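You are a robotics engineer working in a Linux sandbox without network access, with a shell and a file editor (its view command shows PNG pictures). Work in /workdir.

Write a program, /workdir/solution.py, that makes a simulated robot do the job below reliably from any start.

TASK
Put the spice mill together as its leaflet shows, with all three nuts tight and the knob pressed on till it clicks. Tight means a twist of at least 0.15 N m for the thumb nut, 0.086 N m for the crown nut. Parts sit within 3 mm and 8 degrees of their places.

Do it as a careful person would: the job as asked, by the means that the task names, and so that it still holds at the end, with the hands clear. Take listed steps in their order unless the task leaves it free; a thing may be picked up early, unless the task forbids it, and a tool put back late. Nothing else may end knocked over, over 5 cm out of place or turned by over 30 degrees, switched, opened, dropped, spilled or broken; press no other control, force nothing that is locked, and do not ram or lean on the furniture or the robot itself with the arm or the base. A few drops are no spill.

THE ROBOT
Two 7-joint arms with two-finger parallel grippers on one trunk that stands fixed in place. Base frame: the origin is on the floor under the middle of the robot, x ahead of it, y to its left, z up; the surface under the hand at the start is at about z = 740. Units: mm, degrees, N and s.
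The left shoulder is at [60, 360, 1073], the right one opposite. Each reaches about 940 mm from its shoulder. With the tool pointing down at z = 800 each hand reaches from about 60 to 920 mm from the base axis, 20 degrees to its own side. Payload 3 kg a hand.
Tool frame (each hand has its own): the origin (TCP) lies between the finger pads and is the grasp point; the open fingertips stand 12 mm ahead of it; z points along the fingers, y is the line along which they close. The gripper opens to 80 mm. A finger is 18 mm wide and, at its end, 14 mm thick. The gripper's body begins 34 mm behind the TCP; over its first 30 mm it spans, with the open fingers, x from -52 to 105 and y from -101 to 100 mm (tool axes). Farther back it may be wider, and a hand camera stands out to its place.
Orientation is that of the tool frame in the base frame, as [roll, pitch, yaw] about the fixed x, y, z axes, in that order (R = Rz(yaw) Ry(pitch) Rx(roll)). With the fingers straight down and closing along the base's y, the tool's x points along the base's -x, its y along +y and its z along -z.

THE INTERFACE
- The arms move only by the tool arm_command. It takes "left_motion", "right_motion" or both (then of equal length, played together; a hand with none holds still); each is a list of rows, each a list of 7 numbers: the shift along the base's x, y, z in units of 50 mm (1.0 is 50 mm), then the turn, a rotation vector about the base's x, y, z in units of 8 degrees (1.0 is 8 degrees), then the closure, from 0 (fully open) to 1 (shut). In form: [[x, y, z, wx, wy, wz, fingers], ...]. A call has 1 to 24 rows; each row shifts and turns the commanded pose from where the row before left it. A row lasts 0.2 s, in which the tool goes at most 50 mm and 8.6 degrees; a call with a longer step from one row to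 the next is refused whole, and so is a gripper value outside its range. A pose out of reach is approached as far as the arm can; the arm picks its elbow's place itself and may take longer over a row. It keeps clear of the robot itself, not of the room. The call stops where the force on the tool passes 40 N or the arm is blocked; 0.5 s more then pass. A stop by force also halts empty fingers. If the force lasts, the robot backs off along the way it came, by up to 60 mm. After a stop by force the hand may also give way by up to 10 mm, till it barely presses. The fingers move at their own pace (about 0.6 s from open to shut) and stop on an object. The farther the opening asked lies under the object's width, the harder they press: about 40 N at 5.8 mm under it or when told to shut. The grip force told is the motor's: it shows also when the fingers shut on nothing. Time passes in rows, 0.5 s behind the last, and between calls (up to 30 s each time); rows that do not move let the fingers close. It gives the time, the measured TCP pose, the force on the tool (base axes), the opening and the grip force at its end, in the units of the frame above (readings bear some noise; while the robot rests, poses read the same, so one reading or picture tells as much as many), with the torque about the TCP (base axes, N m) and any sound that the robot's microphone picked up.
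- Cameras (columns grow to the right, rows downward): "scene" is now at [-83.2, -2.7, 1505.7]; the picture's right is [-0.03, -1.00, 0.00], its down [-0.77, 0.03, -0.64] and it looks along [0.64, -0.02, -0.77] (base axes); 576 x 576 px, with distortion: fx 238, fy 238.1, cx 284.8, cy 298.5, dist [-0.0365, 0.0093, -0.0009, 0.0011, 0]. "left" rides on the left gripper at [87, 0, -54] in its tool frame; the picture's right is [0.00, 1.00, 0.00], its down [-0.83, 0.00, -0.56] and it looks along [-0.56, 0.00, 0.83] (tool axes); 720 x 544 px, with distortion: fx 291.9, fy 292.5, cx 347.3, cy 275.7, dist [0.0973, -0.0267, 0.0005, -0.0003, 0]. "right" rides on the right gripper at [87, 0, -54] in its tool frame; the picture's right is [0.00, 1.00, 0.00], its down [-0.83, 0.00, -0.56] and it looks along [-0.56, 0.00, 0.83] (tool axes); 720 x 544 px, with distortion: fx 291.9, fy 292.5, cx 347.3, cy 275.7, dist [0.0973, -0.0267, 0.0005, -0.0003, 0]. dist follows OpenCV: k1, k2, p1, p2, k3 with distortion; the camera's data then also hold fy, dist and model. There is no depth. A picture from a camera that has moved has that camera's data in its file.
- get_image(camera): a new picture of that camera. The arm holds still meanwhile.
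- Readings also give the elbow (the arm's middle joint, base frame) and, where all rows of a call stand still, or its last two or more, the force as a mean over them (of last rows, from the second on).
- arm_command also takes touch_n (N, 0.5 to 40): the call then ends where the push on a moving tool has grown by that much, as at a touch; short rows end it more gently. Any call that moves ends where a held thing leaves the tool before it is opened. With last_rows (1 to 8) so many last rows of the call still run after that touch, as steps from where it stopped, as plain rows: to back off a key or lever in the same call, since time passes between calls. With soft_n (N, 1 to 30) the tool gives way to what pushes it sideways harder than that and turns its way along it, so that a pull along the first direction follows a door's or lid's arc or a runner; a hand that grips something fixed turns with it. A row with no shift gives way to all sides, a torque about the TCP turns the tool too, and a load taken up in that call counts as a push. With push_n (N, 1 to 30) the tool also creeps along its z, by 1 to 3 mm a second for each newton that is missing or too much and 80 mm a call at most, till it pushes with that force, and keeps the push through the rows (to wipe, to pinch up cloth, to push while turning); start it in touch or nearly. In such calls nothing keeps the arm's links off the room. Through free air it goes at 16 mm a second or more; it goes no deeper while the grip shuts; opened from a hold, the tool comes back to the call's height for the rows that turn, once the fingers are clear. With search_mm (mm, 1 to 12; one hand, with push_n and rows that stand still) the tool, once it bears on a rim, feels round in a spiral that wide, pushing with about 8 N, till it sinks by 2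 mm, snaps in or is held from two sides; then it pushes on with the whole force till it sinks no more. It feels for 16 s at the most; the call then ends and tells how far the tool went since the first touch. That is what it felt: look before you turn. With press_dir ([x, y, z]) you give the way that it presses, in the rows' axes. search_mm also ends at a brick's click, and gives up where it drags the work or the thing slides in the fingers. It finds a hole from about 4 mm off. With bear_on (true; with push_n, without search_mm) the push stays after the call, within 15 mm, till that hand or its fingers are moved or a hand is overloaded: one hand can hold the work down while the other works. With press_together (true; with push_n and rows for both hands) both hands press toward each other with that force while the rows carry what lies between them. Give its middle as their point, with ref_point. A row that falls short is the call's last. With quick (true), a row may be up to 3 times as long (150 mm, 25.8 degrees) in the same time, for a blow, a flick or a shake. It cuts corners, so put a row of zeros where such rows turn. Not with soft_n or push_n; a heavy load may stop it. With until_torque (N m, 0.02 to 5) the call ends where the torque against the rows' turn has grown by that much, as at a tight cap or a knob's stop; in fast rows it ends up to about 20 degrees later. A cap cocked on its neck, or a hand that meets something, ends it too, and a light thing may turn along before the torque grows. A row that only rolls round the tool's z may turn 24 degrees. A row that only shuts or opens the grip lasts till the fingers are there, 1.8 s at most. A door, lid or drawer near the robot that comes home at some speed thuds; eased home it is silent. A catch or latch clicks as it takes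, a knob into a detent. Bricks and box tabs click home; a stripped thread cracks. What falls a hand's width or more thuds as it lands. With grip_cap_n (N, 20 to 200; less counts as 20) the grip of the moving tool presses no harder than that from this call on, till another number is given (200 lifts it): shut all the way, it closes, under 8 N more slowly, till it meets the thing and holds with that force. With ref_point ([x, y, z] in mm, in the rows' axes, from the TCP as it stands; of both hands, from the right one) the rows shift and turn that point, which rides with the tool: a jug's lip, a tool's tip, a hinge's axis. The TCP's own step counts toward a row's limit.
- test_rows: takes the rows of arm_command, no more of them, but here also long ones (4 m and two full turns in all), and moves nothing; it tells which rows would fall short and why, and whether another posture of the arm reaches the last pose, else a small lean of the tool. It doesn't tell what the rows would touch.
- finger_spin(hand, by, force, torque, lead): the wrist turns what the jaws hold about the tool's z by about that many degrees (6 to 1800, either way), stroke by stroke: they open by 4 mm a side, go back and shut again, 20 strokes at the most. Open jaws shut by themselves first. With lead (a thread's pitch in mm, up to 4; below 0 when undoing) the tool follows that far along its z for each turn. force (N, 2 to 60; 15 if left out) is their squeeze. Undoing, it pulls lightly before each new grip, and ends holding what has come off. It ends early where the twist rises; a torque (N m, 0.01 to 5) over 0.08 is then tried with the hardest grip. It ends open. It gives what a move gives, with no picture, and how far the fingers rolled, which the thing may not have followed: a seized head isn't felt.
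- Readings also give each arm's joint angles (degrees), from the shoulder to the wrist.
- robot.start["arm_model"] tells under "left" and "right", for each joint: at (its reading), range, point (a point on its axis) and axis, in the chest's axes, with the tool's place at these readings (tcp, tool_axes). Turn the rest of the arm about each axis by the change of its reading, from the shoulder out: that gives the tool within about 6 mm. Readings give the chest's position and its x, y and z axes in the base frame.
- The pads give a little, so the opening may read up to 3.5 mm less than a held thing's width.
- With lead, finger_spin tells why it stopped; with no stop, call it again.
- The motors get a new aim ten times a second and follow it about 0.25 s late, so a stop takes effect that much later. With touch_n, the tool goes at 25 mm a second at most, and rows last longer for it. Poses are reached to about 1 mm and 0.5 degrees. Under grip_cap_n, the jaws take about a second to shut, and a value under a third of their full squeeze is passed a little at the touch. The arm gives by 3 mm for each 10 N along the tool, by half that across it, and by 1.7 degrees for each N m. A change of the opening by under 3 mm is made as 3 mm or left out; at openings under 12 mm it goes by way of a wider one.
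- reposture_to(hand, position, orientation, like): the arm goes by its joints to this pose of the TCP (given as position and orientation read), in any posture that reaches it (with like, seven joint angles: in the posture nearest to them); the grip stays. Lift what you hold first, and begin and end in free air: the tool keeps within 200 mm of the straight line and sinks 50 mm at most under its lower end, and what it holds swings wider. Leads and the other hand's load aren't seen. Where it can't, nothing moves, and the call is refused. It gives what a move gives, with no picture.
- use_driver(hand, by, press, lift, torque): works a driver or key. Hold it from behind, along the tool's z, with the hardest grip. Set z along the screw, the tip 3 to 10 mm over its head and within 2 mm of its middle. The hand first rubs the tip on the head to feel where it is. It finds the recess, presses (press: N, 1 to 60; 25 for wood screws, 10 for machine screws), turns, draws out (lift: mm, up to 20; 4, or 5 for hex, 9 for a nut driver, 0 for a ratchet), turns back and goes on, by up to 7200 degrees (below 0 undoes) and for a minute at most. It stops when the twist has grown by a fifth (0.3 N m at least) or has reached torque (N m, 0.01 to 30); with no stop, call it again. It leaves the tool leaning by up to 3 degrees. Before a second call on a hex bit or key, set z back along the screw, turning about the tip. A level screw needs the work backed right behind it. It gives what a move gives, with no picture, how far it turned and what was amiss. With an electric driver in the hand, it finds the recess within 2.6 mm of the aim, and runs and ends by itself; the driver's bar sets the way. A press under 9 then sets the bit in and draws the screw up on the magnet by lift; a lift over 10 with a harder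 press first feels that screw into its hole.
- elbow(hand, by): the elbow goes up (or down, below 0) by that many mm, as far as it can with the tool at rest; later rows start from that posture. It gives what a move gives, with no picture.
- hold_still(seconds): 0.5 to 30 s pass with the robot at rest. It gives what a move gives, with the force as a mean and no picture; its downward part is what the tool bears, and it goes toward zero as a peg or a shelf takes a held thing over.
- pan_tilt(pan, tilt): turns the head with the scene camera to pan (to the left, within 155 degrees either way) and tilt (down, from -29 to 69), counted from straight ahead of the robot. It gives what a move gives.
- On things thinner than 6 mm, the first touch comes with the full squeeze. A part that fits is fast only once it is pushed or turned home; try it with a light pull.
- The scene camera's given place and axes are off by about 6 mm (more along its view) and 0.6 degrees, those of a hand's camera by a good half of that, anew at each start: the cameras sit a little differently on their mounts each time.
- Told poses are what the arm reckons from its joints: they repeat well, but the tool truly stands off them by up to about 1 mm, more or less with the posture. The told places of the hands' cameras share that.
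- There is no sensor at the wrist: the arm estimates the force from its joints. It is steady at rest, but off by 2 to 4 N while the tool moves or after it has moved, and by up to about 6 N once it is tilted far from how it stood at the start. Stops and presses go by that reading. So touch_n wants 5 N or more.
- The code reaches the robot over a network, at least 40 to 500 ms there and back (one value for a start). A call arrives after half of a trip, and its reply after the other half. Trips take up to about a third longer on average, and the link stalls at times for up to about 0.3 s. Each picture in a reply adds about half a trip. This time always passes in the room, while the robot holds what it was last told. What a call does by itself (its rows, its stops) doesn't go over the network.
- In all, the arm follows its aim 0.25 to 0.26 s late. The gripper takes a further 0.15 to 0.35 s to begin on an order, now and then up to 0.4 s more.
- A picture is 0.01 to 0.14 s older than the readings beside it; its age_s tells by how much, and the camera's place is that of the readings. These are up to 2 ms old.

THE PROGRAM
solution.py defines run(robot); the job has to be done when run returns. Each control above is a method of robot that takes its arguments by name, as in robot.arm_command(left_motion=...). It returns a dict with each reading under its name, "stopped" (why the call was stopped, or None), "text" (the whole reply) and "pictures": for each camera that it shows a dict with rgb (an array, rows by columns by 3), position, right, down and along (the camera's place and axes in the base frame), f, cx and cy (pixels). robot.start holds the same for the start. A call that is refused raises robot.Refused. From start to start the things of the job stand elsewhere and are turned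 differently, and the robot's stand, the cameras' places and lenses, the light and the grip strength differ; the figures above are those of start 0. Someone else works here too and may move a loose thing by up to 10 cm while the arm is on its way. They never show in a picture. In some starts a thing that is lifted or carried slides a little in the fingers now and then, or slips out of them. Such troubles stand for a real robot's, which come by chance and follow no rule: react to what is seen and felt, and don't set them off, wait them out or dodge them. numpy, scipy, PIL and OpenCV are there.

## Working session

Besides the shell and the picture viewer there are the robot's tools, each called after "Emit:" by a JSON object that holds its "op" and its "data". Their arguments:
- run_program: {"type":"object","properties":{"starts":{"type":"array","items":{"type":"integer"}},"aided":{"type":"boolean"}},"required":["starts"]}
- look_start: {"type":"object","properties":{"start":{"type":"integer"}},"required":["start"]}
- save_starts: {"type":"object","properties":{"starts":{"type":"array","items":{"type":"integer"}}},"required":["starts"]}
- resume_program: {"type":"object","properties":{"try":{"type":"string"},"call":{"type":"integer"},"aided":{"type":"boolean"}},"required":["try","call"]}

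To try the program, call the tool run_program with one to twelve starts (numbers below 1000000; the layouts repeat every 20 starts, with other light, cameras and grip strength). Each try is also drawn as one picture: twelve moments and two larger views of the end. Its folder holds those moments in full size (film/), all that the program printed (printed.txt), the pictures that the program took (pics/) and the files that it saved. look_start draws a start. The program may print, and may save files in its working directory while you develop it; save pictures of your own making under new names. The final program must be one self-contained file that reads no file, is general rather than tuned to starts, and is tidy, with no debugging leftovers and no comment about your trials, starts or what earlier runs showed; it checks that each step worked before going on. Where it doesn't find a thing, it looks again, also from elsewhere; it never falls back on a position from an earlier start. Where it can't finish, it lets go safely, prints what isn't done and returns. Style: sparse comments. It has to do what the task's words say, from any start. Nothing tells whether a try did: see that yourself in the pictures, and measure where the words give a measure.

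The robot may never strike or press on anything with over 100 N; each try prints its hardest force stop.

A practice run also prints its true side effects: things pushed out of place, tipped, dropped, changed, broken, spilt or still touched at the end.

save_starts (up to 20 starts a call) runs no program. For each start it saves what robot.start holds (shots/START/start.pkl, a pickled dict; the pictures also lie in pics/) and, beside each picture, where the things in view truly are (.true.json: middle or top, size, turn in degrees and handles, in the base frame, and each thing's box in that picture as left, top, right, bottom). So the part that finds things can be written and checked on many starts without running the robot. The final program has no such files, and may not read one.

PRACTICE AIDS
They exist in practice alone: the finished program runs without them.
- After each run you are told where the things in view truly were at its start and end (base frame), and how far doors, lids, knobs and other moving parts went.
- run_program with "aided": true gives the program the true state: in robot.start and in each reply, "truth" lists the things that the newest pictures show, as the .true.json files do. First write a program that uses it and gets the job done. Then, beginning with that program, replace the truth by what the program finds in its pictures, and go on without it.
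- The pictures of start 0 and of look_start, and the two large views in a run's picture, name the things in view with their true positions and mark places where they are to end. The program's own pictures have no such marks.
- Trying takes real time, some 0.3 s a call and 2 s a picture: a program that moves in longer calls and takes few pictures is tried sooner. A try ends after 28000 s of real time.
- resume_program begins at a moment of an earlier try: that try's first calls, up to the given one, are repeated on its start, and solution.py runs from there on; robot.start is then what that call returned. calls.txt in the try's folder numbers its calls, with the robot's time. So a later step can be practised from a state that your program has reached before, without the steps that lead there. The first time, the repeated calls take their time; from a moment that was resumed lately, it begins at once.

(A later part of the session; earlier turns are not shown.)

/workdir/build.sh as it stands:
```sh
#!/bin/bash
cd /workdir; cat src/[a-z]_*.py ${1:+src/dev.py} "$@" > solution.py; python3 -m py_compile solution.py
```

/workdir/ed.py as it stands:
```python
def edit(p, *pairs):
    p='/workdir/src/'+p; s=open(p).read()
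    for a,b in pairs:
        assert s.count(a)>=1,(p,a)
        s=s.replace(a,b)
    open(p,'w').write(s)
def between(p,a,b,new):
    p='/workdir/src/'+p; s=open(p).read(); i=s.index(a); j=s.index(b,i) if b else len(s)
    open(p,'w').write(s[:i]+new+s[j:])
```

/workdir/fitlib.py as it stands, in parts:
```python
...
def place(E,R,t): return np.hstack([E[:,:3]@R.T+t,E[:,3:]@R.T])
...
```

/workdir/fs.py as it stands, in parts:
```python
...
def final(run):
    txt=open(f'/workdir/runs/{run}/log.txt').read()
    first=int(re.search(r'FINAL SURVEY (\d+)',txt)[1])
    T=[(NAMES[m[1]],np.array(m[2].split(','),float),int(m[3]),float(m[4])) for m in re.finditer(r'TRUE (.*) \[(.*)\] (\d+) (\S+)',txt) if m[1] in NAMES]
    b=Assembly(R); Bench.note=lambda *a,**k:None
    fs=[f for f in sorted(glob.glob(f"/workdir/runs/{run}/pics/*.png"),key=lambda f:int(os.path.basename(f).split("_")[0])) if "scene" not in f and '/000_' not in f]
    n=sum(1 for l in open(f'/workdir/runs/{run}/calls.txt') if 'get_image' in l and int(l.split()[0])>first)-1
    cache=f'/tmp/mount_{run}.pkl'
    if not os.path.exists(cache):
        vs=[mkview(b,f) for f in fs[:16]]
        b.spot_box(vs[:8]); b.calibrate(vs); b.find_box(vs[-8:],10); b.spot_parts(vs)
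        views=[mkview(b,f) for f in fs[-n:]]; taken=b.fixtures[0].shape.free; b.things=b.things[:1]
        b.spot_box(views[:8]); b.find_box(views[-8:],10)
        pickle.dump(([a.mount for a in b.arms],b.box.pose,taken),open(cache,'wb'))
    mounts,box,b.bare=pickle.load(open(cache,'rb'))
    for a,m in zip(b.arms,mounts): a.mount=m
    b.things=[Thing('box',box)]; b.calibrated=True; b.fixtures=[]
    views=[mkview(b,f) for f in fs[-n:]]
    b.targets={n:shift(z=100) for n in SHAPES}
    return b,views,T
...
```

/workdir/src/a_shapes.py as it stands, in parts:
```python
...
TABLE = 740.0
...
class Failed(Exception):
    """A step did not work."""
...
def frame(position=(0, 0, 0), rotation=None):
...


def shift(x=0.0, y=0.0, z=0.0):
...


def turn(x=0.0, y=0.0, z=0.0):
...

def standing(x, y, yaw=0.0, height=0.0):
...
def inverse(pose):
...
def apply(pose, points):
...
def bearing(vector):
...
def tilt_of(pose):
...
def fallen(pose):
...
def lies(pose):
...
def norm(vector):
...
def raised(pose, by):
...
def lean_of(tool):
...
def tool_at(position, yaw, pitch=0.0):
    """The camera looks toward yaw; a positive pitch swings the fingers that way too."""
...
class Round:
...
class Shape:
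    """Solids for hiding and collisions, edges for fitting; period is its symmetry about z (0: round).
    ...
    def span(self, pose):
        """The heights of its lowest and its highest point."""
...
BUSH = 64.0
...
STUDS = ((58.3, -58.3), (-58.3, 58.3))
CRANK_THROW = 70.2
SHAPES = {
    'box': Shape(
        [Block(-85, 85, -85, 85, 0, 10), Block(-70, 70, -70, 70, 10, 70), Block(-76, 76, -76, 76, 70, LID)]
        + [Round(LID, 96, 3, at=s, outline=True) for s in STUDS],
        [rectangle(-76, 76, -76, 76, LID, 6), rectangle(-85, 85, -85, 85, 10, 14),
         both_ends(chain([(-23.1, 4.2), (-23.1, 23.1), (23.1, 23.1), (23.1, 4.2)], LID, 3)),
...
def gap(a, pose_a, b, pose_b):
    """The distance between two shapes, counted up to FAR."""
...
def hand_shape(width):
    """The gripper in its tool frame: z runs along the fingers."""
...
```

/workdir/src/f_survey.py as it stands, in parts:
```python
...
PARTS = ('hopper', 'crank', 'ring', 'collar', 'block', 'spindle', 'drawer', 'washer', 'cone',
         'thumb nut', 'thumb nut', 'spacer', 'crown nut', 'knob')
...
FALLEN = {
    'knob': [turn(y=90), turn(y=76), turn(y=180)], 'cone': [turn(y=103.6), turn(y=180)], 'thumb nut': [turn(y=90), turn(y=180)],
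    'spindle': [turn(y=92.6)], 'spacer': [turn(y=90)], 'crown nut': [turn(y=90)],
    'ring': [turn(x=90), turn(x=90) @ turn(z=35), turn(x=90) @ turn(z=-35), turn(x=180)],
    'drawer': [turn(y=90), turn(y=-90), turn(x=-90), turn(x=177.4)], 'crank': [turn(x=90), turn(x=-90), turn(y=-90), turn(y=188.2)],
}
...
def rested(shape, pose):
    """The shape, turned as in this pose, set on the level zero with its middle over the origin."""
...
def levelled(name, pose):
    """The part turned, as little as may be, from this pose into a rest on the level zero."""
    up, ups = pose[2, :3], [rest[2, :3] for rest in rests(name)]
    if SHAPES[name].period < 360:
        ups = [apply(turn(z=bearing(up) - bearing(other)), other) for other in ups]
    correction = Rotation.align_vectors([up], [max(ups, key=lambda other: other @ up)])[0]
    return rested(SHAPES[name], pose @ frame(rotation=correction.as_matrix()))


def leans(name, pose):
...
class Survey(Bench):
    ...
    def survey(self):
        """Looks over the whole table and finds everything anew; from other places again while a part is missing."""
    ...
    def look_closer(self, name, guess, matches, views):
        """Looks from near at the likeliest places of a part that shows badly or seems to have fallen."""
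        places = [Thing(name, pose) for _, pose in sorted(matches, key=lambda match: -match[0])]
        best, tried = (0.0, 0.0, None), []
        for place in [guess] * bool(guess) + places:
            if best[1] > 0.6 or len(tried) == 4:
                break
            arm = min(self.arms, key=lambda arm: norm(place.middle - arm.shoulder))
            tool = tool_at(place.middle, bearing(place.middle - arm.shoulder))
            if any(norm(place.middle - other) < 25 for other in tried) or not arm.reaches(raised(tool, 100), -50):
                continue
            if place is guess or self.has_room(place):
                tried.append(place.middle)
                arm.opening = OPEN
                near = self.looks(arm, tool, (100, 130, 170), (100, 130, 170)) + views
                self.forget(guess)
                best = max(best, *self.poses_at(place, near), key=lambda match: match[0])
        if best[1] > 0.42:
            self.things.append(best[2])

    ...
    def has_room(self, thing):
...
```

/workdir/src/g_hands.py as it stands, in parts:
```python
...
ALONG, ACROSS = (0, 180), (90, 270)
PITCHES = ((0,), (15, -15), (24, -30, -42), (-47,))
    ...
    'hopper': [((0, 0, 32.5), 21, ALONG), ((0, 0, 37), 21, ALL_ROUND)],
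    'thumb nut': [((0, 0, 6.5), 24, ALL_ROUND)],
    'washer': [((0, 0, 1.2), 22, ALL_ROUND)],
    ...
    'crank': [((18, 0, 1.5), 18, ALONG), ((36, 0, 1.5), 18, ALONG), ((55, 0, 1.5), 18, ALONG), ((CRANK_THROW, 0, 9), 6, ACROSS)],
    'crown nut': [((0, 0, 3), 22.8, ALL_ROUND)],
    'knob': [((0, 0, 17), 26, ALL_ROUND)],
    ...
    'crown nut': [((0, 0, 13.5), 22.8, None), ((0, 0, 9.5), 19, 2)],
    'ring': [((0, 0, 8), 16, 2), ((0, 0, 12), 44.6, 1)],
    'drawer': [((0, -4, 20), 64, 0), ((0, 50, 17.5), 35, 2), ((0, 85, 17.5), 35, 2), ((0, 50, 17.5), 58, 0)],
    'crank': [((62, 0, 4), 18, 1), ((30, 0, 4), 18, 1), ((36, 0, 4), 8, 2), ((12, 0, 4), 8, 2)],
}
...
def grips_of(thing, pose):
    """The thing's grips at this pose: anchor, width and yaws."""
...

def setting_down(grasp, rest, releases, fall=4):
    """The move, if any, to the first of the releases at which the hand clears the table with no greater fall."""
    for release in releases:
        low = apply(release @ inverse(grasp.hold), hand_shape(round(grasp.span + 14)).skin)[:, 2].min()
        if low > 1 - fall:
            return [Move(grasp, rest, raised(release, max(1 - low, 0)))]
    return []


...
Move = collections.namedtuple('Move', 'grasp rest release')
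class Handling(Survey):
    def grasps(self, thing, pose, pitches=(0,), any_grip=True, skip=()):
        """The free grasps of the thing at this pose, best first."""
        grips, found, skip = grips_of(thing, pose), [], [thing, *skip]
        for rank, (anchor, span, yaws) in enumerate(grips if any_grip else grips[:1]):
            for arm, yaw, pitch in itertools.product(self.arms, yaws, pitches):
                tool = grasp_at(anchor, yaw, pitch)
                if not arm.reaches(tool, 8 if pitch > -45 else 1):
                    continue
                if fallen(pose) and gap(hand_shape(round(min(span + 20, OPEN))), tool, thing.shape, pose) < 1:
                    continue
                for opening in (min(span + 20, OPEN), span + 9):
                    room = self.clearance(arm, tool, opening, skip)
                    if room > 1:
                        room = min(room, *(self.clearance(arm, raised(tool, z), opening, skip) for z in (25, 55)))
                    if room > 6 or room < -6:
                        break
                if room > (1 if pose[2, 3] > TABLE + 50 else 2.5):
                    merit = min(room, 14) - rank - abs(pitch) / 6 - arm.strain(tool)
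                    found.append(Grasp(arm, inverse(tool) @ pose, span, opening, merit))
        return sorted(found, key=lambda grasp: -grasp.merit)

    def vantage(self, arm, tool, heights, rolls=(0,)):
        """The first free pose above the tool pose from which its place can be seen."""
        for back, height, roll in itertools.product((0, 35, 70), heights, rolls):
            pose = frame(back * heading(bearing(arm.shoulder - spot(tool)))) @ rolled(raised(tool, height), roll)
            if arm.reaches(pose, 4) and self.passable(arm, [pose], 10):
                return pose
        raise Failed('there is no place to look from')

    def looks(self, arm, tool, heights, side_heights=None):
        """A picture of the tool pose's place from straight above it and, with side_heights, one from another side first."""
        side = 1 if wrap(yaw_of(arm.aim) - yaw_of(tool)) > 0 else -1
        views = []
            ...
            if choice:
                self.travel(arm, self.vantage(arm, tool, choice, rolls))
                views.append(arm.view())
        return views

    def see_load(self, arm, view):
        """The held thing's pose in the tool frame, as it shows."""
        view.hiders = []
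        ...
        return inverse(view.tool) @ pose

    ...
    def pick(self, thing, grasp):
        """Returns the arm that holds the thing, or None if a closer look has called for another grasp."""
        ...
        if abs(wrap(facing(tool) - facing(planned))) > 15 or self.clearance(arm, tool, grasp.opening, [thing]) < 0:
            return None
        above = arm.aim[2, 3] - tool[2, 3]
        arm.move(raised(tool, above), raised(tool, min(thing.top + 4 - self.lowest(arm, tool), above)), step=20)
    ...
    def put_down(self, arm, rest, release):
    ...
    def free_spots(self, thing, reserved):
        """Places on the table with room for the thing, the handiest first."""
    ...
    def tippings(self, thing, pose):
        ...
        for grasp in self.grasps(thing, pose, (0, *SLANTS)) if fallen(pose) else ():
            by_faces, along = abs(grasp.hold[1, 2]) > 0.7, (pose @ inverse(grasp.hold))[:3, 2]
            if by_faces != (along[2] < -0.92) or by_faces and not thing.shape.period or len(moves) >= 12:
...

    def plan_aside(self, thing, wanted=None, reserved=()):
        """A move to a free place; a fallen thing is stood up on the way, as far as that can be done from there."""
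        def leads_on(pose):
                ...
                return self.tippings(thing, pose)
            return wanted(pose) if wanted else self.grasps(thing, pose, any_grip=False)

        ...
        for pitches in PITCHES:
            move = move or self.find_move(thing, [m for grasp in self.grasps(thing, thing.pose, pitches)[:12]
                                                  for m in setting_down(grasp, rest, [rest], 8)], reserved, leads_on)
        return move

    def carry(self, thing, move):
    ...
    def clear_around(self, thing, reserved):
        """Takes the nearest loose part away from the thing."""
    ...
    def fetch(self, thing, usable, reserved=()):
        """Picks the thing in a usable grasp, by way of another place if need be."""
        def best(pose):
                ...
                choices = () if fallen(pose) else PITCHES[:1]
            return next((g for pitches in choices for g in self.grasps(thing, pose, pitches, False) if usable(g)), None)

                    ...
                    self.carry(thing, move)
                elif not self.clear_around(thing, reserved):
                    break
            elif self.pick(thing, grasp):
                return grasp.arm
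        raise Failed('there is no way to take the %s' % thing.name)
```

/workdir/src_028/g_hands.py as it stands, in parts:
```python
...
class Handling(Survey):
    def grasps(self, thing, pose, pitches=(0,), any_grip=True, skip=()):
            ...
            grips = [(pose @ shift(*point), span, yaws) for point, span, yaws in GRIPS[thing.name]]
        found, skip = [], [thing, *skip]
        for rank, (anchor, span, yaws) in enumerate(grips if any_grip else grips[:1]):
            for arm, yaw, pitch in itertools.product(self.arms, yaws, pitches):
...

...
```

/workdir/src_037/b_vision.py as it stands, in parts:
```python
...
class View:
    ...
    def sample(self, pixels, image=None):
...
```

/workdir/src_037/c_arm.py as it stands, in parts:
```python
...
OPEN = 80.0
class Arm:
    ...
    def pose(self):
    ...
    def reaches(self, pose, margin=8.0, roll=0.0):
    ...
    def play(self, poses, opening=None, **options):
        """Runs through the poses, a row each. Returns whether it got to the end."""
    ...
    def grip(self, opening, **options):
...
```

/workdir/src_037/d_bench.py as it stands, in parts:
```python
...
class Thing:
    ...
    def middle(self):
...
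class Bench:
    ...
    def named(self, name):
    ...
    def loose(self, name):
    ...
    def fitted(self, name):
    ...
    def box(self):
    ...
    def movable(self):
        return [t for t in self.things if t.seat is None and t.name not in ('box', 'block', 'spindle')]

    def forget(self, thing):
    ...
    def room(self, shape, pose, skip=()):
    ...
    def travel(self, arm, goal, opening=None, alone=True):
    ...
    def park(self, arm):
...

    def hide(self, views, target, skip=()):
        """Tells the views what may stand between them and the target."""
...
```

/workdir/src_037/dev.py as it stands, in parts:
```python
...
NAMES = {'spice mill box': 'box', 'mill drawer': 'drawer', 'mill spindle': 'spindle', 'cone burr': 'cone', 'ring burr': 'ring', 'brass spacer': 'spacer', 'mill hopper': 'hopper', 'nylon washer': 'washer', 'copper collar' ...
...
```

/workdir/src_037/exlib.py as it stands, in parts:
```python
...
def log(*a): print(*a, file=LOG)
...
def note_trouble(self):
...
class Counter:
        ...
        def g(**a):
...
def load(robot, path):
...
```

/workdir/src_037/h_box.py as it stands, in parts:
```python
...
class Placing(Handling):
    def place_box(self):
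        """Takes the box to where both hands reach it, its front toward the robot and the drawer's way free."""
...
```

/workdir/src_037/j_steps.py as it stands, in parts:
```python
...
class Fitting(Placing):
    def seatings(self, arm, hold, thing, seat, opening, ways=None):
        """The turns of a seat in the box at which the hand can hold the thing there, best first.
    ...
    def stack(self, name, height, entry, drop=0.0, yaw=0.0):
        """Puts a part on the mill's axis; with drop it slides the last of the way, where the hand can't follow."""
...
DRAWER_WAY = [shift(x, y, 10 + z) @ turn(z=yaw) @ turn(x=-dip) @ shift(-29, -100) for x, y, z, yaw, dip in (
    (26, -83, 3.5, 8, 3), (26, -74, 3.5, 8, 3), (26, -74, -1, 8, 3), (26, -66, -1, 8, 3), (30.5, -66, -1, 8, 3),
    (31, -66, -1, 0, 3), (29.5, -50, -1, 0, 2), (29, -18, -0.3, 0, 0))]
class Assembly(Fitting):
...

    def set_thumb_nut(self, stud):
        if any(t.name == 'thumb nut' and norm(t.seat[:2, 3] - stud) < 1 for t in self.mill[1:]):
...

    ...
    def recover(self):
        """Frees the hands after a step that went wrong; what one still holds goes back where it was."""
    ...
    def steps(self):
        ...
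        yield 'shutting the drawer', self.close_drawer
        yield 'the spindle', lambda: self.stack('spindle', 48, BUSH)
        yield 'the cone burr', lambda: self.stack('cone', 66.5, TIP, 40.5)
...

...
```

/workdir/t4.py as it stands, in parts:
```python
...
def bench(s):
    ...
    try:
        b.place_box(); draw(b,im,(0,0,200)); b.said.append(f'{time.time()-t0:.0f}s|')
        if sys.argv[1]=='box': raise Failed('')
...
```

```bash
cd /workdir; python3 - <<'E'
from ed import *
edit('f_survey.py',
 ("""    correction = Rotation.align_vectors([up], [max(ups, key=lambda other: other @ up)])[0]
    return rested(SHAPES[name], pose @ frame(rotation=correction.as_matrix()))
""","""    nearest = max(ups, key=lambda other: other @ up)
    axis = np.cross(nearest, up)
    return rested(SHAPES[name], pose @ turn(*axis / (norm(axis) + 1e-9) * np.degrees(np.arctan2(norm(axis), nearest @ up))))
"""),
 ("""            if any(norm(place.middle - other) < 25 for other in tried) or not arm.reaches(raised(tool, 100), -50):
                continue
            if place is guess or self.has_room(place):
                tried.append(place.middle)
                arm.opening = OPEN
                near = self.looks(arm, tool, (100, 130, 170), (100, 130, 170)) + views
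""","""            arm.opening, heights = OPEN, (100, 130, 170)
            if (all(norm(place.middle - other) > 25 for other in tried) and (place is guess or self.has_room(place))
                    and self.vantage(arm, tool, heights) is not None):
                tried.append(place.middle)
                near = self.looks(arm, tool, heights, heights) + views
"""))
s=open('src/g_hands.py').read(); i=s.index('    def vantage'); j=s.index('    def see_load'); blk=s[i:j]
open('src/g_hands.py','w').write(s[:i]+s[j:])
blk=blk.replace("""        raise Failed('there is no place to look from')
""","""        return None
""").replace("""                self.travel(arm, self.vantage(arm, tool, choice, rolls))
""","""                pose = self.vantage(arm, tool, choice, rolls)
                if pose is None:
                    raise Failed('there is no place to look from')
                self.travel(arm, pose)
""")
edit('d_bench.py',("    def hide(self",blk+"    def hide(self"))
E
cat > t6.py <<'E'
exec(open('t4.py').read().split('ims=[]')[0])
rnd=np.random.default_rng(int(sys.argv[1]))
SEAT={'spindle':(shift(z=48),None),'cone':(shift(z=107),None),'ring':(shift(z=99),None),'spacer':(shift(z=99.5),None),'thumb nut':(shift(*STUDS[0],88),[(bearing(STUDS[0])+180,50)]),'crank':(shift(z=133.5),None),'crown nut':(shift(z=145.7),None),'knob':(shift(70,0,141),[(0,0),(180,0)]),'drawer':(DRAWER_WAY[0],None)}
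b=bench(int(sys.argv[1])); b.place_box(); base=[(t,t.pose) for t in b.things]
def put(a,p,r): b.said[-1]=f'({b.said[-1]}>{lean_of(r@inverse(a.hold)):.0f} t{tilt_of(r):.0f}/{tilt_of(p):.0f} z{a.load.shape.span(r)[0]-TABLE:.0f})'; a.load.pose=p; a.load.caught=False; a.load=None
b.put_down=put
for name in sys.argv[2:]:
    name=name.replace('_',' ')
    for k,rest in enumerate(FALLEN[name]+[turn(y=109) if name=='spindle' else turn(x=-18)]):
        b.things=[t for t,p in base if t.name==name or t.name in('box','block') or PARTS.index(t.name)%2]
        for t,p in base: t.pose=p; t.caught=False
        t=b.named(name)[0]
        while True:
            t.pose=standing(rnd.uniform(430,760),rnd.uniform(-300,250),rnd.uniform(0,360))@rested(t.shape,rest)
            if b.room(t.shape,t.pose,[t])>8: break
        t.caught=leans(name,t.pose); b.said=[]; t0=time.time(); at=t.middle[:2].round()
        seat,ways=SEAT[name]
        try:
            a=b.fetch(t,lambda g:b.seatings(g.arm,g.hold,t,seat,g.span+10,ways)); a.load=None
        except Failed as e: b.said.append('FAILED '+str(e))
        print(name,k,at,' '.join(b.said),f'{time.time()-t0:.0f}s',flush=True)
E
export OMP_NUM_THREADS=1 OPENBLAS_NUM_THREADS=1; (timeout 500 python3 t6.py 1 drawer crank ring spindle > /tmp/a.txt 2>&1 & timeout 500 python3 t6.py 2 knob spacer cone thumb_nut crown_nut spindle > /tmp/b.txt 2>&1; wait); cat /tmp/a.txt /tmp/b.txt
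```

```text
drawer 0 [599. 223.] (drawL15>15 t90/90 z0) (drawL>45 t45/0 z0) drawL 1s
drawer 1 [439. 114.] (drawL>45 t45/0 z0) drawL 0s
drawer 2 [ 580. -226.] (drawR>45 t45/0 z0) drawR 0s
drawer 3 [ 521. -212.] (drawL24>63 t95/90 z0) (drawL>45 t45/0 z0) drawL 1s
drawer 4 [451.  53.] (drawL18>0 t0/0 z0) drawL 0s
crank 0 [ 626. -157.] (cranR>35 t55/0 z14) cranR 0s
crank 1 [ 690. -195.] (cranR>0 t90/90 z0) (cranL>0 t90/90 z0) (cranL>35 t55/0 z14) cranL 6s
crank 2 [ 493. -255.] (cranR24>54 t12/0 z0) cranR 0s
crank 3 [714. 182.] FAILED there is no way to take the crank 0s
crank 4 [ 520. -296.] (cranR18>0 t0/0 z0) cranR 0s
ring 0 [668. 160.] (ringL>0 t90/90 z0) (ringL>45 t45/0 z11) ringL 2s
ring 1 [501.  52.] (spacR>0 t0/0 z0) (thumR>0 t0/0 z0) FAILED there is no way to take the ring 2s
ring 2 [ 748. -217.] (ringR>0 t90/90 z0) (ringL>0 t90/90 z0) (ringL>0 t90/90 z0) (ringL>0 t90/90 z0) (ringL>0 t90/90 z0) (ringL>0 t90/90 z0) (ringL>0 t90/90 z0) (ringL>0 t90/90 z0) FAILED there is no way to take the ring 13s
ring 3 [438.  70.] (ringL24>66 t90/90 z2) (ringL>0 t90/90 z0) (ringL24>54 t12/0 z0) ringR 4s
ring 4 [703. 187.] (ringL18>0 t0/0 z0) ringL 1s
spindle 0 [ 704. -266.] spinR24 0s
spindle 1 [484. -94.] (spinR>16 t93/93 z5) spinL24 0s
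knob 0 [460.  30.] (knobL>0 t90/90 z0) (knobL47>37 t6/0 z0) knobL 1s
knob 1 [ 492. -270.] (knobL24>52 t0/0 z0) knobL 1s
knob 2 [639. 232.] (knobL24>54 t102/90 z2) (knobL47>37 t6/0 z0) knobL 3s
knob 3 [ 559. -197.] (knobR18>0 t0/0 z0) knobR 1s
spacer 0 [599. 190.] (spacL>0 t90/90 z0) (spacL>0 t90/90 z0) (spacL>0 t90/90 z0) (spacL>0 t90/90 z0) (spacL>0 t90/90 z0) (spacL>0 t90/90 z0) (spacL>0 t90/90 z0) (spacL>0 t90/90 z0) FAILED there is no way to take the spacer 18s
spacer 1 [535. 208.] (spacL18>0 t0/0 z0) spacL 1s
cone 0 [ 659. -241.] (coneR14>14 t104/104 z0) (coneR30>57 t17/0 z3) coneL 2s
cone 1 [497. 186.] (coneL24>52 t104/104 z0) (coneL30>57 t17/0 z3) coneL 5s
cone 2 [710.  54.] (coneR17>15 t0/0 z0) coneL 2s
thumb nut 0 [575. 191.] (thumL>0 t90/90 z0) (thumL47>31 t12/0 z0) thumR 1s
thumb nut 1 [ 463. -279.] (thumL24>54 t102/90 z2) (thumR>0 t90/90 z0) (thumR47>31 t12/0 z0) thumR 6s
thumb nut 2 [581. 194.] (thumL18>0 t0/0 z0) thumR 1s
crown nut 0 [557. 236.] (crowL47>31 t12/0 z0) crowL 1s
crown nut 1 [ 487. -200.] (crowR18>0 t0/0 z0) crowL 1s
spindle 0 [ 467. -289.] spinR24 0s
spindle 1 [463. -52.] (spinR>16 t93/93 z5) spinR24 0s
```

```bash
cd /workdir; python3 - <<'E'
from ed import *
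edit('g_hands.py',
 ("""        if low > 1 - fall:
            return [Move(grasp, rest, raised(release, max(1 - low, 0)))]""","""        if low > 1.5 - fall:
            return [Move(grasp, rest, raised(release, max(1.5 - low, 0)))]"""),
 ("gap(hand_shape(round(min(span + 20, OPEN))), tool, thing.shape, pose) < 1:","gap(hand_shape(round(span + 4)), tool, thing.shape, pose) < 0.5:"),
 ("'ring': [((0, 0, 8), 16, 2), ((0, 0, 12), 44.6, 1)],","'ring': [((0, 0, 16.5), 44.6, None), ((0, 0, 8), 16, 2)],"),
)
E
export OMP_NUM_THREADS=1 OPENBLAS_NUM_THREADS=1; (for s in 1 3 5; do timeout 180 python3 t6.py $s  crank ring drawer; done > /tmp/a.txt 2>&1 & for s in 2 4 6; do timeout 180 python3 t6.py $s knob spacer spindle crank; done > /tmp/b.txt 2>&1; wait); cat /tmp/a.txt /tmp/b.txt | sort | cut -c1-170
```

```text
crank 0 [ 458. -170.] (cranR>35 t55/0 z15) cranR 0s
crank 0 [ 524. -270.] (cranR>35 t55/0 z15) cranR 0s
crank 0 [ 725. -267.] (cranR>35 t55/0 z15) cranR 0s
crank 0 [502.  81.] (cranL>35 t55/0 z15) cranL 0s
crank 0 [599. 223.] (cranL>35 t55/0 z15) cranL 0s
crank 0 [710.  54.] FAILED there is no way to take the crank 0s
crank 1 [ 565. -275.] (cranR>35 t55/0 z15) cranR 0s
crank 1 [ 622. -248.] (cranR>35 t55/0 z15) cranL 0s
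crank 1 [439. 114.] (cranL>35 t55/0 z15) cranL 0s
crank 1 [493. -47.] FAILED there is no way to take the crank 0s
crank 1 [575. 191.] (cranL>35 t55/0 z15) cranR 0s
crank 1 [659. 140.] FAILED there is no way to take the crank 0s
crank 2 [ 463. -279.] (cranR47>31 t12/0 z0) cranL 0s
crank 2 [ 480. -161.] (cranL24>54 t12/0 z0) cranR 0s
crank 2 [ 486. -178.] (cranR24>54 t12/0 z0) cranR 0s
crank 2 [ 580. -226.] (cranR24>54 t12/0 z0) cranR 0s
crank 2 [ 588. -212.] (cranL24>54 t12/0 z0) cranR 0s
crank 2 [574. 236.] (cranL24>54 t12/0 z0) cranR 0s
crank 3 [ 497. -156.] (cranL24>58 t90/90 z0) (cranL24>54 t12/0 z0) cranR 1s
crank 3 [ 653. -267.] (cranR24>58 t90/90 z0) (cranR24>54 t12/0 z0) cranR 1s
crank 3 [444. 203.] (cranL>0 t172/172 z0) (cranR24>58 t90/90 z0) (cranR24>54 t12/0 z0) cranR 1s
crank 3 [468. -85.] (cranL24>58 t90/90 z0) (cranL24>54 t12/0 z0) cranR 1s
crank 3 [581. 194.] (cranL24>58 t90/90 z0) (cranL24>54 t12/0 z0) cranL 1s
crank 3 [730. 122.] (cranL>0 t172/172 z0) (cranR24>58 t90/90 z0) (cranR24>54 t12/0 z0) cranR 1s
crank 4 [ 521. -212.] (cranR18>0 t0/0 z0) cranL 0s
crank 4 [ 604. -191.] (cranR18>0 t0/0 z0) cranR 0s
crank 4 [ 660. -139.] (cranR18>0 t0/0 z0) cranL 0s
crank 4 [ 701. -148.] (cranR18>0 t0/0 z0) cranL 0s
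crank 4 [520. 184.] (cranL18>0 t0/0 z0) cranL 0s
crank 4 [557. 236.] (cranR18>0 t0/0 z0) cranL 0s
drawer 0 [ 520. -296.] (drawR>45 t45/0 z0) drawR 0s
drawer 0 [478.  84.] (drawL>45 t45/0 z0) drawR 0s
drawer 0 [509. 108.] (drawL>45 t45/0 z0) drawL 0s
drawer 1 [ 552. -253.] (drawR>45 t45/0 z0) drawL 0s
drawer 1 [494. -85.] (drawR>45 t45/0 z0) drawR 0s
drawer 1 [668. 160.] (drawL15>15 t90/90 z0) (drawL>45 t45/0 z0) drawL 1s
drawer 2 [501.  52.] (drawL>45 t45/0 z0) drawL 1s
drawer 2 [501. 172.] (drawL>45 t45/0 z0) drawL 0s
drawer 2 [741. 245.] (drawL>45 t45/0 z0) drawL 0s
drawer 3 [ 748. -217.] (drawR24>63 t95/90 z0) (drawR>45 t45/0 z0) drawR 1s
drawer 3 [588. 227.] (drawL24>63 t95/90 z0) (drawL>45 t45/0 z0) drawL 1s
drawer 3 [654. -97.] (drawR24>63 t95/90 z0) (drawR>45 t45/0 z0) drawR 1s
drawer 4 [438.  70.] (drawL18>0 t0/0 z0) drawL 0s
drawer 4 [471. -36.] (drawR18>0 t0/0 z0) drawR 0s
drawer 4 [538. 244.] (drawL18>0 t0/0 z0) drawL 0s
knob 0 [ 608. -111.] FAILED there is no way to take the knob 0s
knob 0 [460.  30.] (knobL>0 t90/90 z0) (knobR24>66 t0/0 z4) knobL 1s
knob 0 [741. -19.] FAILED there is no way to take the knob 0s
knob 1 [ 492. -270.] (knobL24>52 t0/0 z0) knobL 1s
knob 1 [457.  34.] (knobL24>52 t0/0 z0) knobR 1s
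knob 1 [554. 243.] (knobR24>52 t0/0 z0) knobR 1s
knob 2 [ 653. -119.] (knobR24>54 t102/90 z3) (knobR24>66 t0/0 z4) knobR 5s
knob 2 [610. 196.] (knobL24>54 t102/90 z3) (knobL24>66 t0/0 z4) knobR 4s
knob 2 [639. 232.] (knobL24>54 t102/90 z3) (knobL24>66 t0/0 z4) knobL 2s
knob 3 [ 471. -272.] (knobL18>0 t0/0 z0) knobR 1s
knob 3 [ 559. -197.] (knobR18>0 t0/0 z0) knobR 1s
knob 3 [572. 134.] (knobL18>0 t0/0 z0) knobL 1s
ring 0 [ 600. -236.] (ringR>45 t45/0 z12) ringL 1s
ring 0 [ 663. -299.] (ringR>45 t45/0 z12) ringR 1s
ring 0 [ 685. -283.] (ringR>45 t45/0 z12) ringR 1s
ring 1 [ 554. -250.] (ringR>45 t45/0 z12) ringR 1s
ring 1 [ 574. -188.] (ringR>45 t45/0 z12) ringR 1s
ring 1 [451.  53.] (ringL>45 t45/0 z12) ringR 1s
ring 2 [ 508. -124.] (ringR24>60 t6/0 z5) ringR 1s
ring 2 [ 626. -157.] (ringL>45 t45/0 z12) ringL 1s
ring 2 [528. 108.] (ringL24>60 t6/0 z5) ringR 1s
ring 3 [ 690. -195.] (ringR24>66 t90/90 z5) (ringL>45 t45/0 z6) ringL 2s
ring 3 [435. 213.] (ringL24>60 t96/90 z1) (ringL>45 t45/0 z12) ringR 2s
ring 3 [502. 156.] (ringL24>60 t96/90 z1) (ringL>45 t45/0 z12) ringL 2s
ring 4 [ 493. -255.] (ringL18>0 t0/0 z0) ringL 1s
ring 4 [562. 215.] (ringR18>0 t0/0 z0) ringL 1s
ring 4 [710. -83.] (ringR18>0 t0/0 z0) ringL 1s
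spacer 0 [433. 238.] (spacR24>54 t12/0 z1) spacL 1s
spacer 0 [552. 233.] (spacL24>54 t12/0 z1) spacL 1s
spacer 0 [599. 190.] (spacR24>54 t12/0 z1) spacL 1s
spacer 1 [ 689. -274.] (spacR18>0 t0/0 z0) spacR 1s
spacer 1 [489.  35.] (spacR25>42 t0/0 z0) spacR 2s
spacer 1 [535. 208.] (spacL18>0 t0/0 z0) spacL 1s
spindle 0 [ 470. -198.] spinR24 0s
spindle 0 [ 659. -241.] (spinR24>24 t93/93 z0) spinL24 0s
spindle 0 [ 746. -108.] FAILED there is no way to take the spindle 0s
spindle 1 [ 622. -153.] (cranR>0 t0/0 z0) FAILED there is no way to take the spindle 0s
spindle 1 [ 624. -124.] (cranR>0 t0/0 z0) FAILED there is no way to take the spindle 0s
spindle 1 [497. 186.] (spinL>16 t93/93 z6) spinR24 0s
```

```bash
cd /workdir; python3 - <<'E'
from ed import *
edit('g_hands.py',
 ("((36, 0, 4), 8, 2), ((12, 0, 4), 8, 2)],","((36, 0, 4), 8, 2), ((12, 0, 4), 8, 2), ((CRANK_THROW, 0, 19), 6, 0)],"),
 ("def setting_down(",'''def first_grip(thing, pose):
    return grips_of(thing, pose)[:1]


def askew_grips(thing, pose):
    """A last resort for a lying thing: it may turn between the fingers as they shut."""
    grips, (x, y, z) = [], apply(pose, thing.shape.middle)
    for yaw in (30, 60, 120, 150) if lies(pose) else ():
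        anchor = shift(x, y, max(z - 7, thing.shape.span(pose)[0] + 1.5)) @ turn(z=bearing(pose[:3, 2]) + yaw)
        across = apply(inverse(anchor) @ pose, thing.shape.skin)[:, 1]
        grips.append((anchor @ shift(y=(across.min() + across.max()) / 2), np.ptp(across), ALONG))
    return [grip for grip in grips if grip[1] < OPEN - 10]


def setting_down('''),
 ("""pitches=(0,), any_grip=True, skip=()):""","pitches=(0,), grips=grips_of, skip=()):"),
 ("""        grips, found, skip = grips_of(thing, pose), [], [thing, *skip]
        for rank, (anchor, span, yaws) in enumerate(grips if any_grip else grips[:1]):""","""        found, skip = [], [thing, *skip]
        for rank, (anchor, span, yaws) in enumerate(grips(thing, pose)):"""),
 ("def plan_aside(self, thing, wanted=None, reserved=()):","def plan_aside(self, thing, wanted=None, reserved=(), grips=grips_of):"),
 ("self.grasps(thing, pose, any_grip=False)","self.grasps(thing, pose, grips=first_grip)"),
 ("self.grasps(thing, thing.pose, pitches)[:12]\n","self.grasps(thing, thing.pose, pitches, grips)[:12]\n"),
 ("self.grasps(thing, pose, pitches, False)","self.grasps(thing, pose, pitches, first_grip)"),
 ("""                elif not self.clear_around(thing, reserved):
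                    break
""","""                elif not self.clear_around(thing, reserved):
                    move = self.plan_aside(thing, best, reserved, askew_grips)
                    if not move:
                        break
                    self.carry(thing, move)
"""),
 ("by_faces, along = abs(grasp.hold[1, 2]) > 0.7,","by_faces, along = abs(grasp.hold[1, 2]) > 0.7,"),
)
edit('d_bench.py',("if t.seat is None and t.name not in ('box', 'block', 'spindle')]","if t.seat is None and t.name not in ('box', 'block') and (t.name != 'spindle' or fallen(t.pose))]"))
edit('j_steps.py',
 ("    def set_thumb_nut(self","""    def insert_spindle(self):
        if not self.fitted('spindle') and fallen(self.loose('spindle').pose):
            self.place_box()
        self.stack('spindle', 48, BUSH)

    def set_thumb_nut(self"""),
 ("yield 'the spindle', lambda: self.stack('spindle', 48, BUSH)","yield 'the spindle', self.insert_spindle"))
E
grep -n "any_grip\|, False)" src/[a-z]_*.py | cut -c1-160
sed -i "s/        try:\n            a=b.fetch/XX/; s/^            a=b.fetch(t,lambda/            if name=='spindle': b.place_box()\n            a=b.fetch(t,lambda/; s/t.pose=standing(rnd.uniform(430,760),rnd.uniform(-300,250),/t.pose=standing(rnd.uniform(480,760),rnd.uniform(-160,160),/" t6.py
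export OMP_NUM_THREADS=1 OPENBLAS_NUM_THREADS=1; (for s in 1 3 5; do timeout 180 python3 t6.py $s  crank ring spindle; done > /tmp/a.txt 2>&1 & for s in 2 4 6; do timeout 180 python3 t6.py $s knob spacer spindle crank; done > /tmp/b.txt 2>&1; wait); cat /tmp/a.txt /tmp/b.txt | sort | cut -c1-170 | grep -v " 4 \[\|knob 3"
```

```text
crank 0 [488.  81.] (cranL>35 t55/0 z15) cranR 0s
crank 0 [504. -84.] (cranL>35 t55/0 z15) cranL 0s
crank 0 [620. 146.] (cranL>35 t55/0 z15) cranL 0s
crank 0 [638.  87.] (cranL>0 t90/90 z0) (cranR>35 t55/0 z15) cranR 1s
crank 0 [705.  99.] (collL>0 t0/0 z0) FAILED there is no way to take the crank 1s
crank 0 [758. 107.] (cranL15>15 t90/90 z0) (cranR>35 t55/0 z15) cranR 1s
crank 1 [ 560. -143.] (cranR>0 t90/90 z0) (cranR>35 t55/0 z15) cranR 1s
crank 1 [ 607. -117.] (cranR>0 t90/90 z0) (cranL>35 t55/0 z15) cranR 1s
crank 1 [ 643. -130.] (cranR>35 t55/0 z15) cranL 0s
crank 1 [ 751. -101.] (cranR>35 t55/0 z15) cranR 0s
crank 1 [733. 117.] (cranL>35 t55/0 z15) cranR 0s
crank 1 [737. -85.] FAILED there is no way to take the crank 0s
crank 2 [ 558. -109.] (cranR24>54 t12/0 z0) cranR 0s
crank 2 [ 594. -146.] (cranR24>54 t12/0 z0) cranR 0s
crank 2 [ 614. -109.] (cranR47>31 t12/0 z0) cranR 0s
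crank 2 [ 622. -137.] (cranR>0 t90/90 z0) (cranL24>54 t12/0 z0) cranR 0s
crank 2 [495. 153.] (cranL24>54 t12/0 z0) cranL 0s
crank 2 [759.  16.] (cranR47>31 t12/0 z0) cranR 0s
crank 3 [ 624. -123.] (cranR>0 t172/172 z0) (cranL24>58 t90/90 z0) (cranL24>54 t12/0 z0) cranR 1s
crank 3 [ 669. -141.] (knobR15>15 t90/90 z0) FAILED there is no way to take the crank 1s
crank 3 [512. -35.] (cranR>0 t172/172 z0) (cranL24>58 t90/90 z0) (cranL24>54 t12/0 z0) cranR 1s
crank 3 [596. 130.] (cranL24>58 t90/90 z0) (cranL24>54 t12/0 z0) cranR 1s
crank 3 [711.  15.] (cranL30>52 t90/90 z0) (cranR24>54 t12/0 z0) cranL 1s
crank 3 [724. 123.] (cranL24>58 t90/90 z0) (cranL24>54 t12/0 z0) cranR 0s
knob 0 [ 514. -143.] (knobR24>66 t0/0 z4) knobR 1s
knob 0 [601.  54.] (knobL24>24 t90/90 z0) (knobR24>66 t0/0 z4) knobL 2s
knob 0 [744.   4.] FAILED there is no way to take the knob 1s
knob 1 [482. 153.] (knobL>0 t76/76 z0) (knobR24>52 t0/0 z0) knobR 2s
knob 1 [503.  34.] (knobL30>46 t0/0 z0) knobR 1s
knob 1 [569. 136.] (knobL24>52 t0/0 z0) knobL 1s
knob 2 [ 700. -145.] (knobR24>54 t102/90 z3) (knobR24>66 t0/0 z4) knobR 4s
knob 2 [632. 129.] (knobL24>54 t102/90 z3) (knobL24>66 t0/0 z4) knobR 4s
knob 2 [718.  46.] (knobL24>54 t102/90 z3) (knobL24>66 t0/0 z4) knobL 2s
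ring 0 [ 678. -160.] (knobR15>15 t90/90 z0) (cranR>0 t0/0 z0) (ringR>0 t90/90 z0) (ringL>45 t45/0 z12) ringL 2s
ring 0 [497.  45.] (ringL15>15 t90/90 z0) (ringL>45 t45/0 z12) ringL 2s
ring 0 [675. -66.] (spacR>0 t0/0 z0) (knobR>0 t90/90 z0) (ringR>0 t90/90 z0) (ringL>45 t45/0 z12) ringL 3s
ring 1 [ 697. -150.] (ringR24>60 t6/0 z5) ringR 1s
ring 1 [521. 102.] (ringL>0 t90/90 z0) (ringR>45 t45/0 z12) ringL 2s
ring 1 [546. -58.] (ringR24>60 t6/0 z5) ringR 1s
ring 2 [ 585. -131.] (ringR>45 t45/0 z12) ringL 1s
ring 2 [484. 139.] (ringL>45 t45/0 z12) ringL 1s
ring 2 [540.  45.] (ringL24>60 t6/0 z5) ringL 1s
ring 3 [487.  56.] (ringL24>66 t90/90 z3) (ringL>45 t45/0 z3) ringL 3s
ring 3 [521.  63.] (ringR47>37 t96/90 z4) (ringL>45 t45/0 z12) ringR 2s
ring 3 [547.  77.] (ringL24>66 t90/90 z5) (ringL>45 t45/0 z6) ringR 2s
spacer 0 [ 723. -115.] (spacR>0 t90/90 z0) (spacL24>54 t12/0 z1) spacR 2s
spacer 0 [588. 152.] (spacR24>54 t12/0 z1) spacL 1s
spacer 0 [748. -48.] FAILED there is no way to take the spacer 1s
spacer 1 [528. -89.] (spacL36>42 t0/0 z0) spacR 2s
spacer 1 [622. 149.] (spacL18>0 t0/0 z0) spacL 1s
spacer 1 [728. -15.] (spacR30>15 t0/0 z0) spacR 1s
spindle 0 [492. 133.] spinL24 2s
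spindle 0 [501. 115.] spinR24 3s
spindle 0 [510.  43.] (spinL>0 t93/93 z0) spinL24 7s
spindle 0 [530.  79.] (spacR>0 t0/0 z0) (knobR>0 t90/90 z0) 10/ DRAG10r[674,-21,-92] (spinR42>42 t93/93 z0) spinR24 12s
spindle 0 [752. -72.] (spinR30>30 t93/93 z0) spinL24 6s
spindle 0 [755. -17.] 4/ DRAG4r[570,-66,-89] (spinR15>15 t93/93 z0) spinR24 13s
spindle 1 [ 583. -133.] (spinR>16 t93/93 z6) spinL24 3s
spindle 1 [ 749. -141.] 4/ DRAG4r[570,-66,-89] (spinR>16 t93/93 z6) spinR24 12s
spindle 1 [519.   9.] (spinR47>31 t93/93 z3) spinL24 6s
spindle 1 [577. 151.] (spinL>16 t93/93 z6) spinL24 3s
spindle 1 [735.  86.] 6/ DRAG6r[550,-10,-90] (spinL>16 t93/93 z6) spinL24 10s
spindle 1 [759. -82.] 8/ DRAG8l[589,42,-90] (thumR>0 t0/0 z0) FAILED there is no way to take the spindle 20s
```

```bash
cd /workdir; cat > src/ex17.py <<'E'
import random
SEAT={'spindle':(shift(z=48),None),'cone':(shift(z=107),None),'ring':(shift(z=99),None),'spacer':(shift(z=99.5),None),'crank':(shift(z=133.5),None),'crown nut':(shift(z=145.7),None),'knob':(shift(z=141),None),'drawer':(shift(z=150),None),'thumb nut':(shift(z=141),None)}
def tell(b, names):
    b.robot.get_image(camera='scene')
    for t in b.robot.truth:
        if NAMES.get(t['name']) in names: log('TRUE', t['name'], t['centre'], t['tilt'], t['yaw'])
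    for t in b.things:
        if t.name in names: log('FOUND', t.name, t.middle.round(), round(tilt_of(t.pose)), t.caught)
def run(robot):
    b = Assembly(Counter(robot)); b.survey()
    rnd = random.Random(int(b.box.pose[0, 3] * 10))
    names = rnd.sample(['drawer', 'crank', 'crank', 'ring', 'drawer'], 2) + rnd.sample(['knob', 'spacer', 'cone', 'thumb nut', 'crown nut'], 1) + ['spindle']
    names = list(dict.fromkeys(names)); dropped = []
    for name in names:
        thing = b.loose(name)
        try:
            g = next((g for p in PITCHES[:2] for g in b.grasps(thing, thing.pose, p, first_grip)), None)
            arm = g and b.pick(thing, g)
            if not arm: continue
            x, y = next(b.free_spots(thing, []))
            up = tool_at([x, y, TABLE + 190], bearing(np.array([x, y, 0]) - arm.shoulder))
            b.travel(arm, up)
            lean = turn(x=rnd.choice([-70, 70])) if rnd.random() < .6 and name != 'spindle' else turn(y=rnd.choice([60, 80]))
            goal = raised(up, -50) @ lean
            arm.move(up @ lean, goal)
            arm.play([arm.aim] * 2, opening=OPEN); arm.move(arm.aim @ shift(z=-40), raised(arm.aim @ shift(z=-40), 50)); arm.move(raised(up, 30))
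            arm.load = None; b.forget(thing); dropped.append(name)
            b.fixtures.append(Thing('x', standing(x, y), Shape([Round(0, 60, 50)])))
        except (Failed, robot.Refused) as e:
            b.note_trouble(); b.recover()
    log('FINAL SURVEY', b.robot.n); unsure = True
    for name in dropped:
        for trial in range(4):
            try:
                if unsure: b.recover(); b.survey(); unsure = False; tell(b, dropped)
                log('--- fetch', name, b.robot.n)
                if name == 'spindle':
                    if not (540 < b.box.pose[0, 3] < 730): b.place_box()
                    b.stack('spindle', 48, BUSH)
                else:
                    t = b.loose(name); arm = b.fetch(t, lambda g: True)
                    b.put_down(arm, arm.origin, arm.origin)
                log('=== OK', name, b.robot.n, b.arms[0].reading['time_s']); break
            except (Failed, robot.Refused) as e:
                b.note_trouble(); unsure = True
    b.recover()
    for arm in b.arms: b.park(arm)
    tell(b, dropped)
E
./build.sh src/exlib.py src/ex17.py && echo built
```

```text
built
```

```bash
cd /workdir && ls && wc -l src/*.py solution.py && cat build.sh
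```

```text
__pycache__
build.sh
cmp.py
dr.py
dr2.py
dr3.py
ed.py
f1.py
f2.py
f3.py
fitlib.py
fs.py
fs2.py
fs3.py
geo.py
go3.sh
k.py
layouts.py
lg.sh
lib.py
meas.py
mont.py
p_box.pkl
p_r.pkl
pics
rp.py
runs
shots
slides.py
slot.py
solution.py
src
src_028
src_029
src_037
start0
sv.py
sv10.py
sv11.py
sv2.py
sv3.py
sv4.py
sv5.py
sv6.py
sv7.py
sv8.py
sv9.py
t1.py
t2.py
t3.py
t4.py
t5.py
t6.py
tab.py
   317 src/a_shapes.py
   210 src/b_vision.py
   174 src/c_arm.py
   163 src/d_bench.py
    35 src/dev.py
   164 src/e_chart.py
    11 src/ex1.py
    16 src/ex10.py
    41 src/ex11.py
    40 src/ex12.py
    28 src/ex13.py
    16 src/ex14.py
    19 src/ex15.py
    27 src/ex16.py
    48 src/ex17.py
    26 src/ex2.py
    24 src/ex3.py
    18 src/ex4.py
    17 src/ex5.py
    38 src/ex6.py
    20 src/ex7.py
    17 src/ex8.py
    11 src/ex9.py
    38 src/ex_base.py
    54 src/exlib.py
   288 src/f_survey.py
   348 src/g_hands.py
   148 src/h_box.py
   410 src/j_steps.py
     1 src/o1.py
  2359 solution.py
  5126 total
#!/bin/bash
cd /workdir; cat src/[a-z]_*.py ${1:+src/dev.py} "$@" > solution.py; python3 -m py_compile solution.py
```

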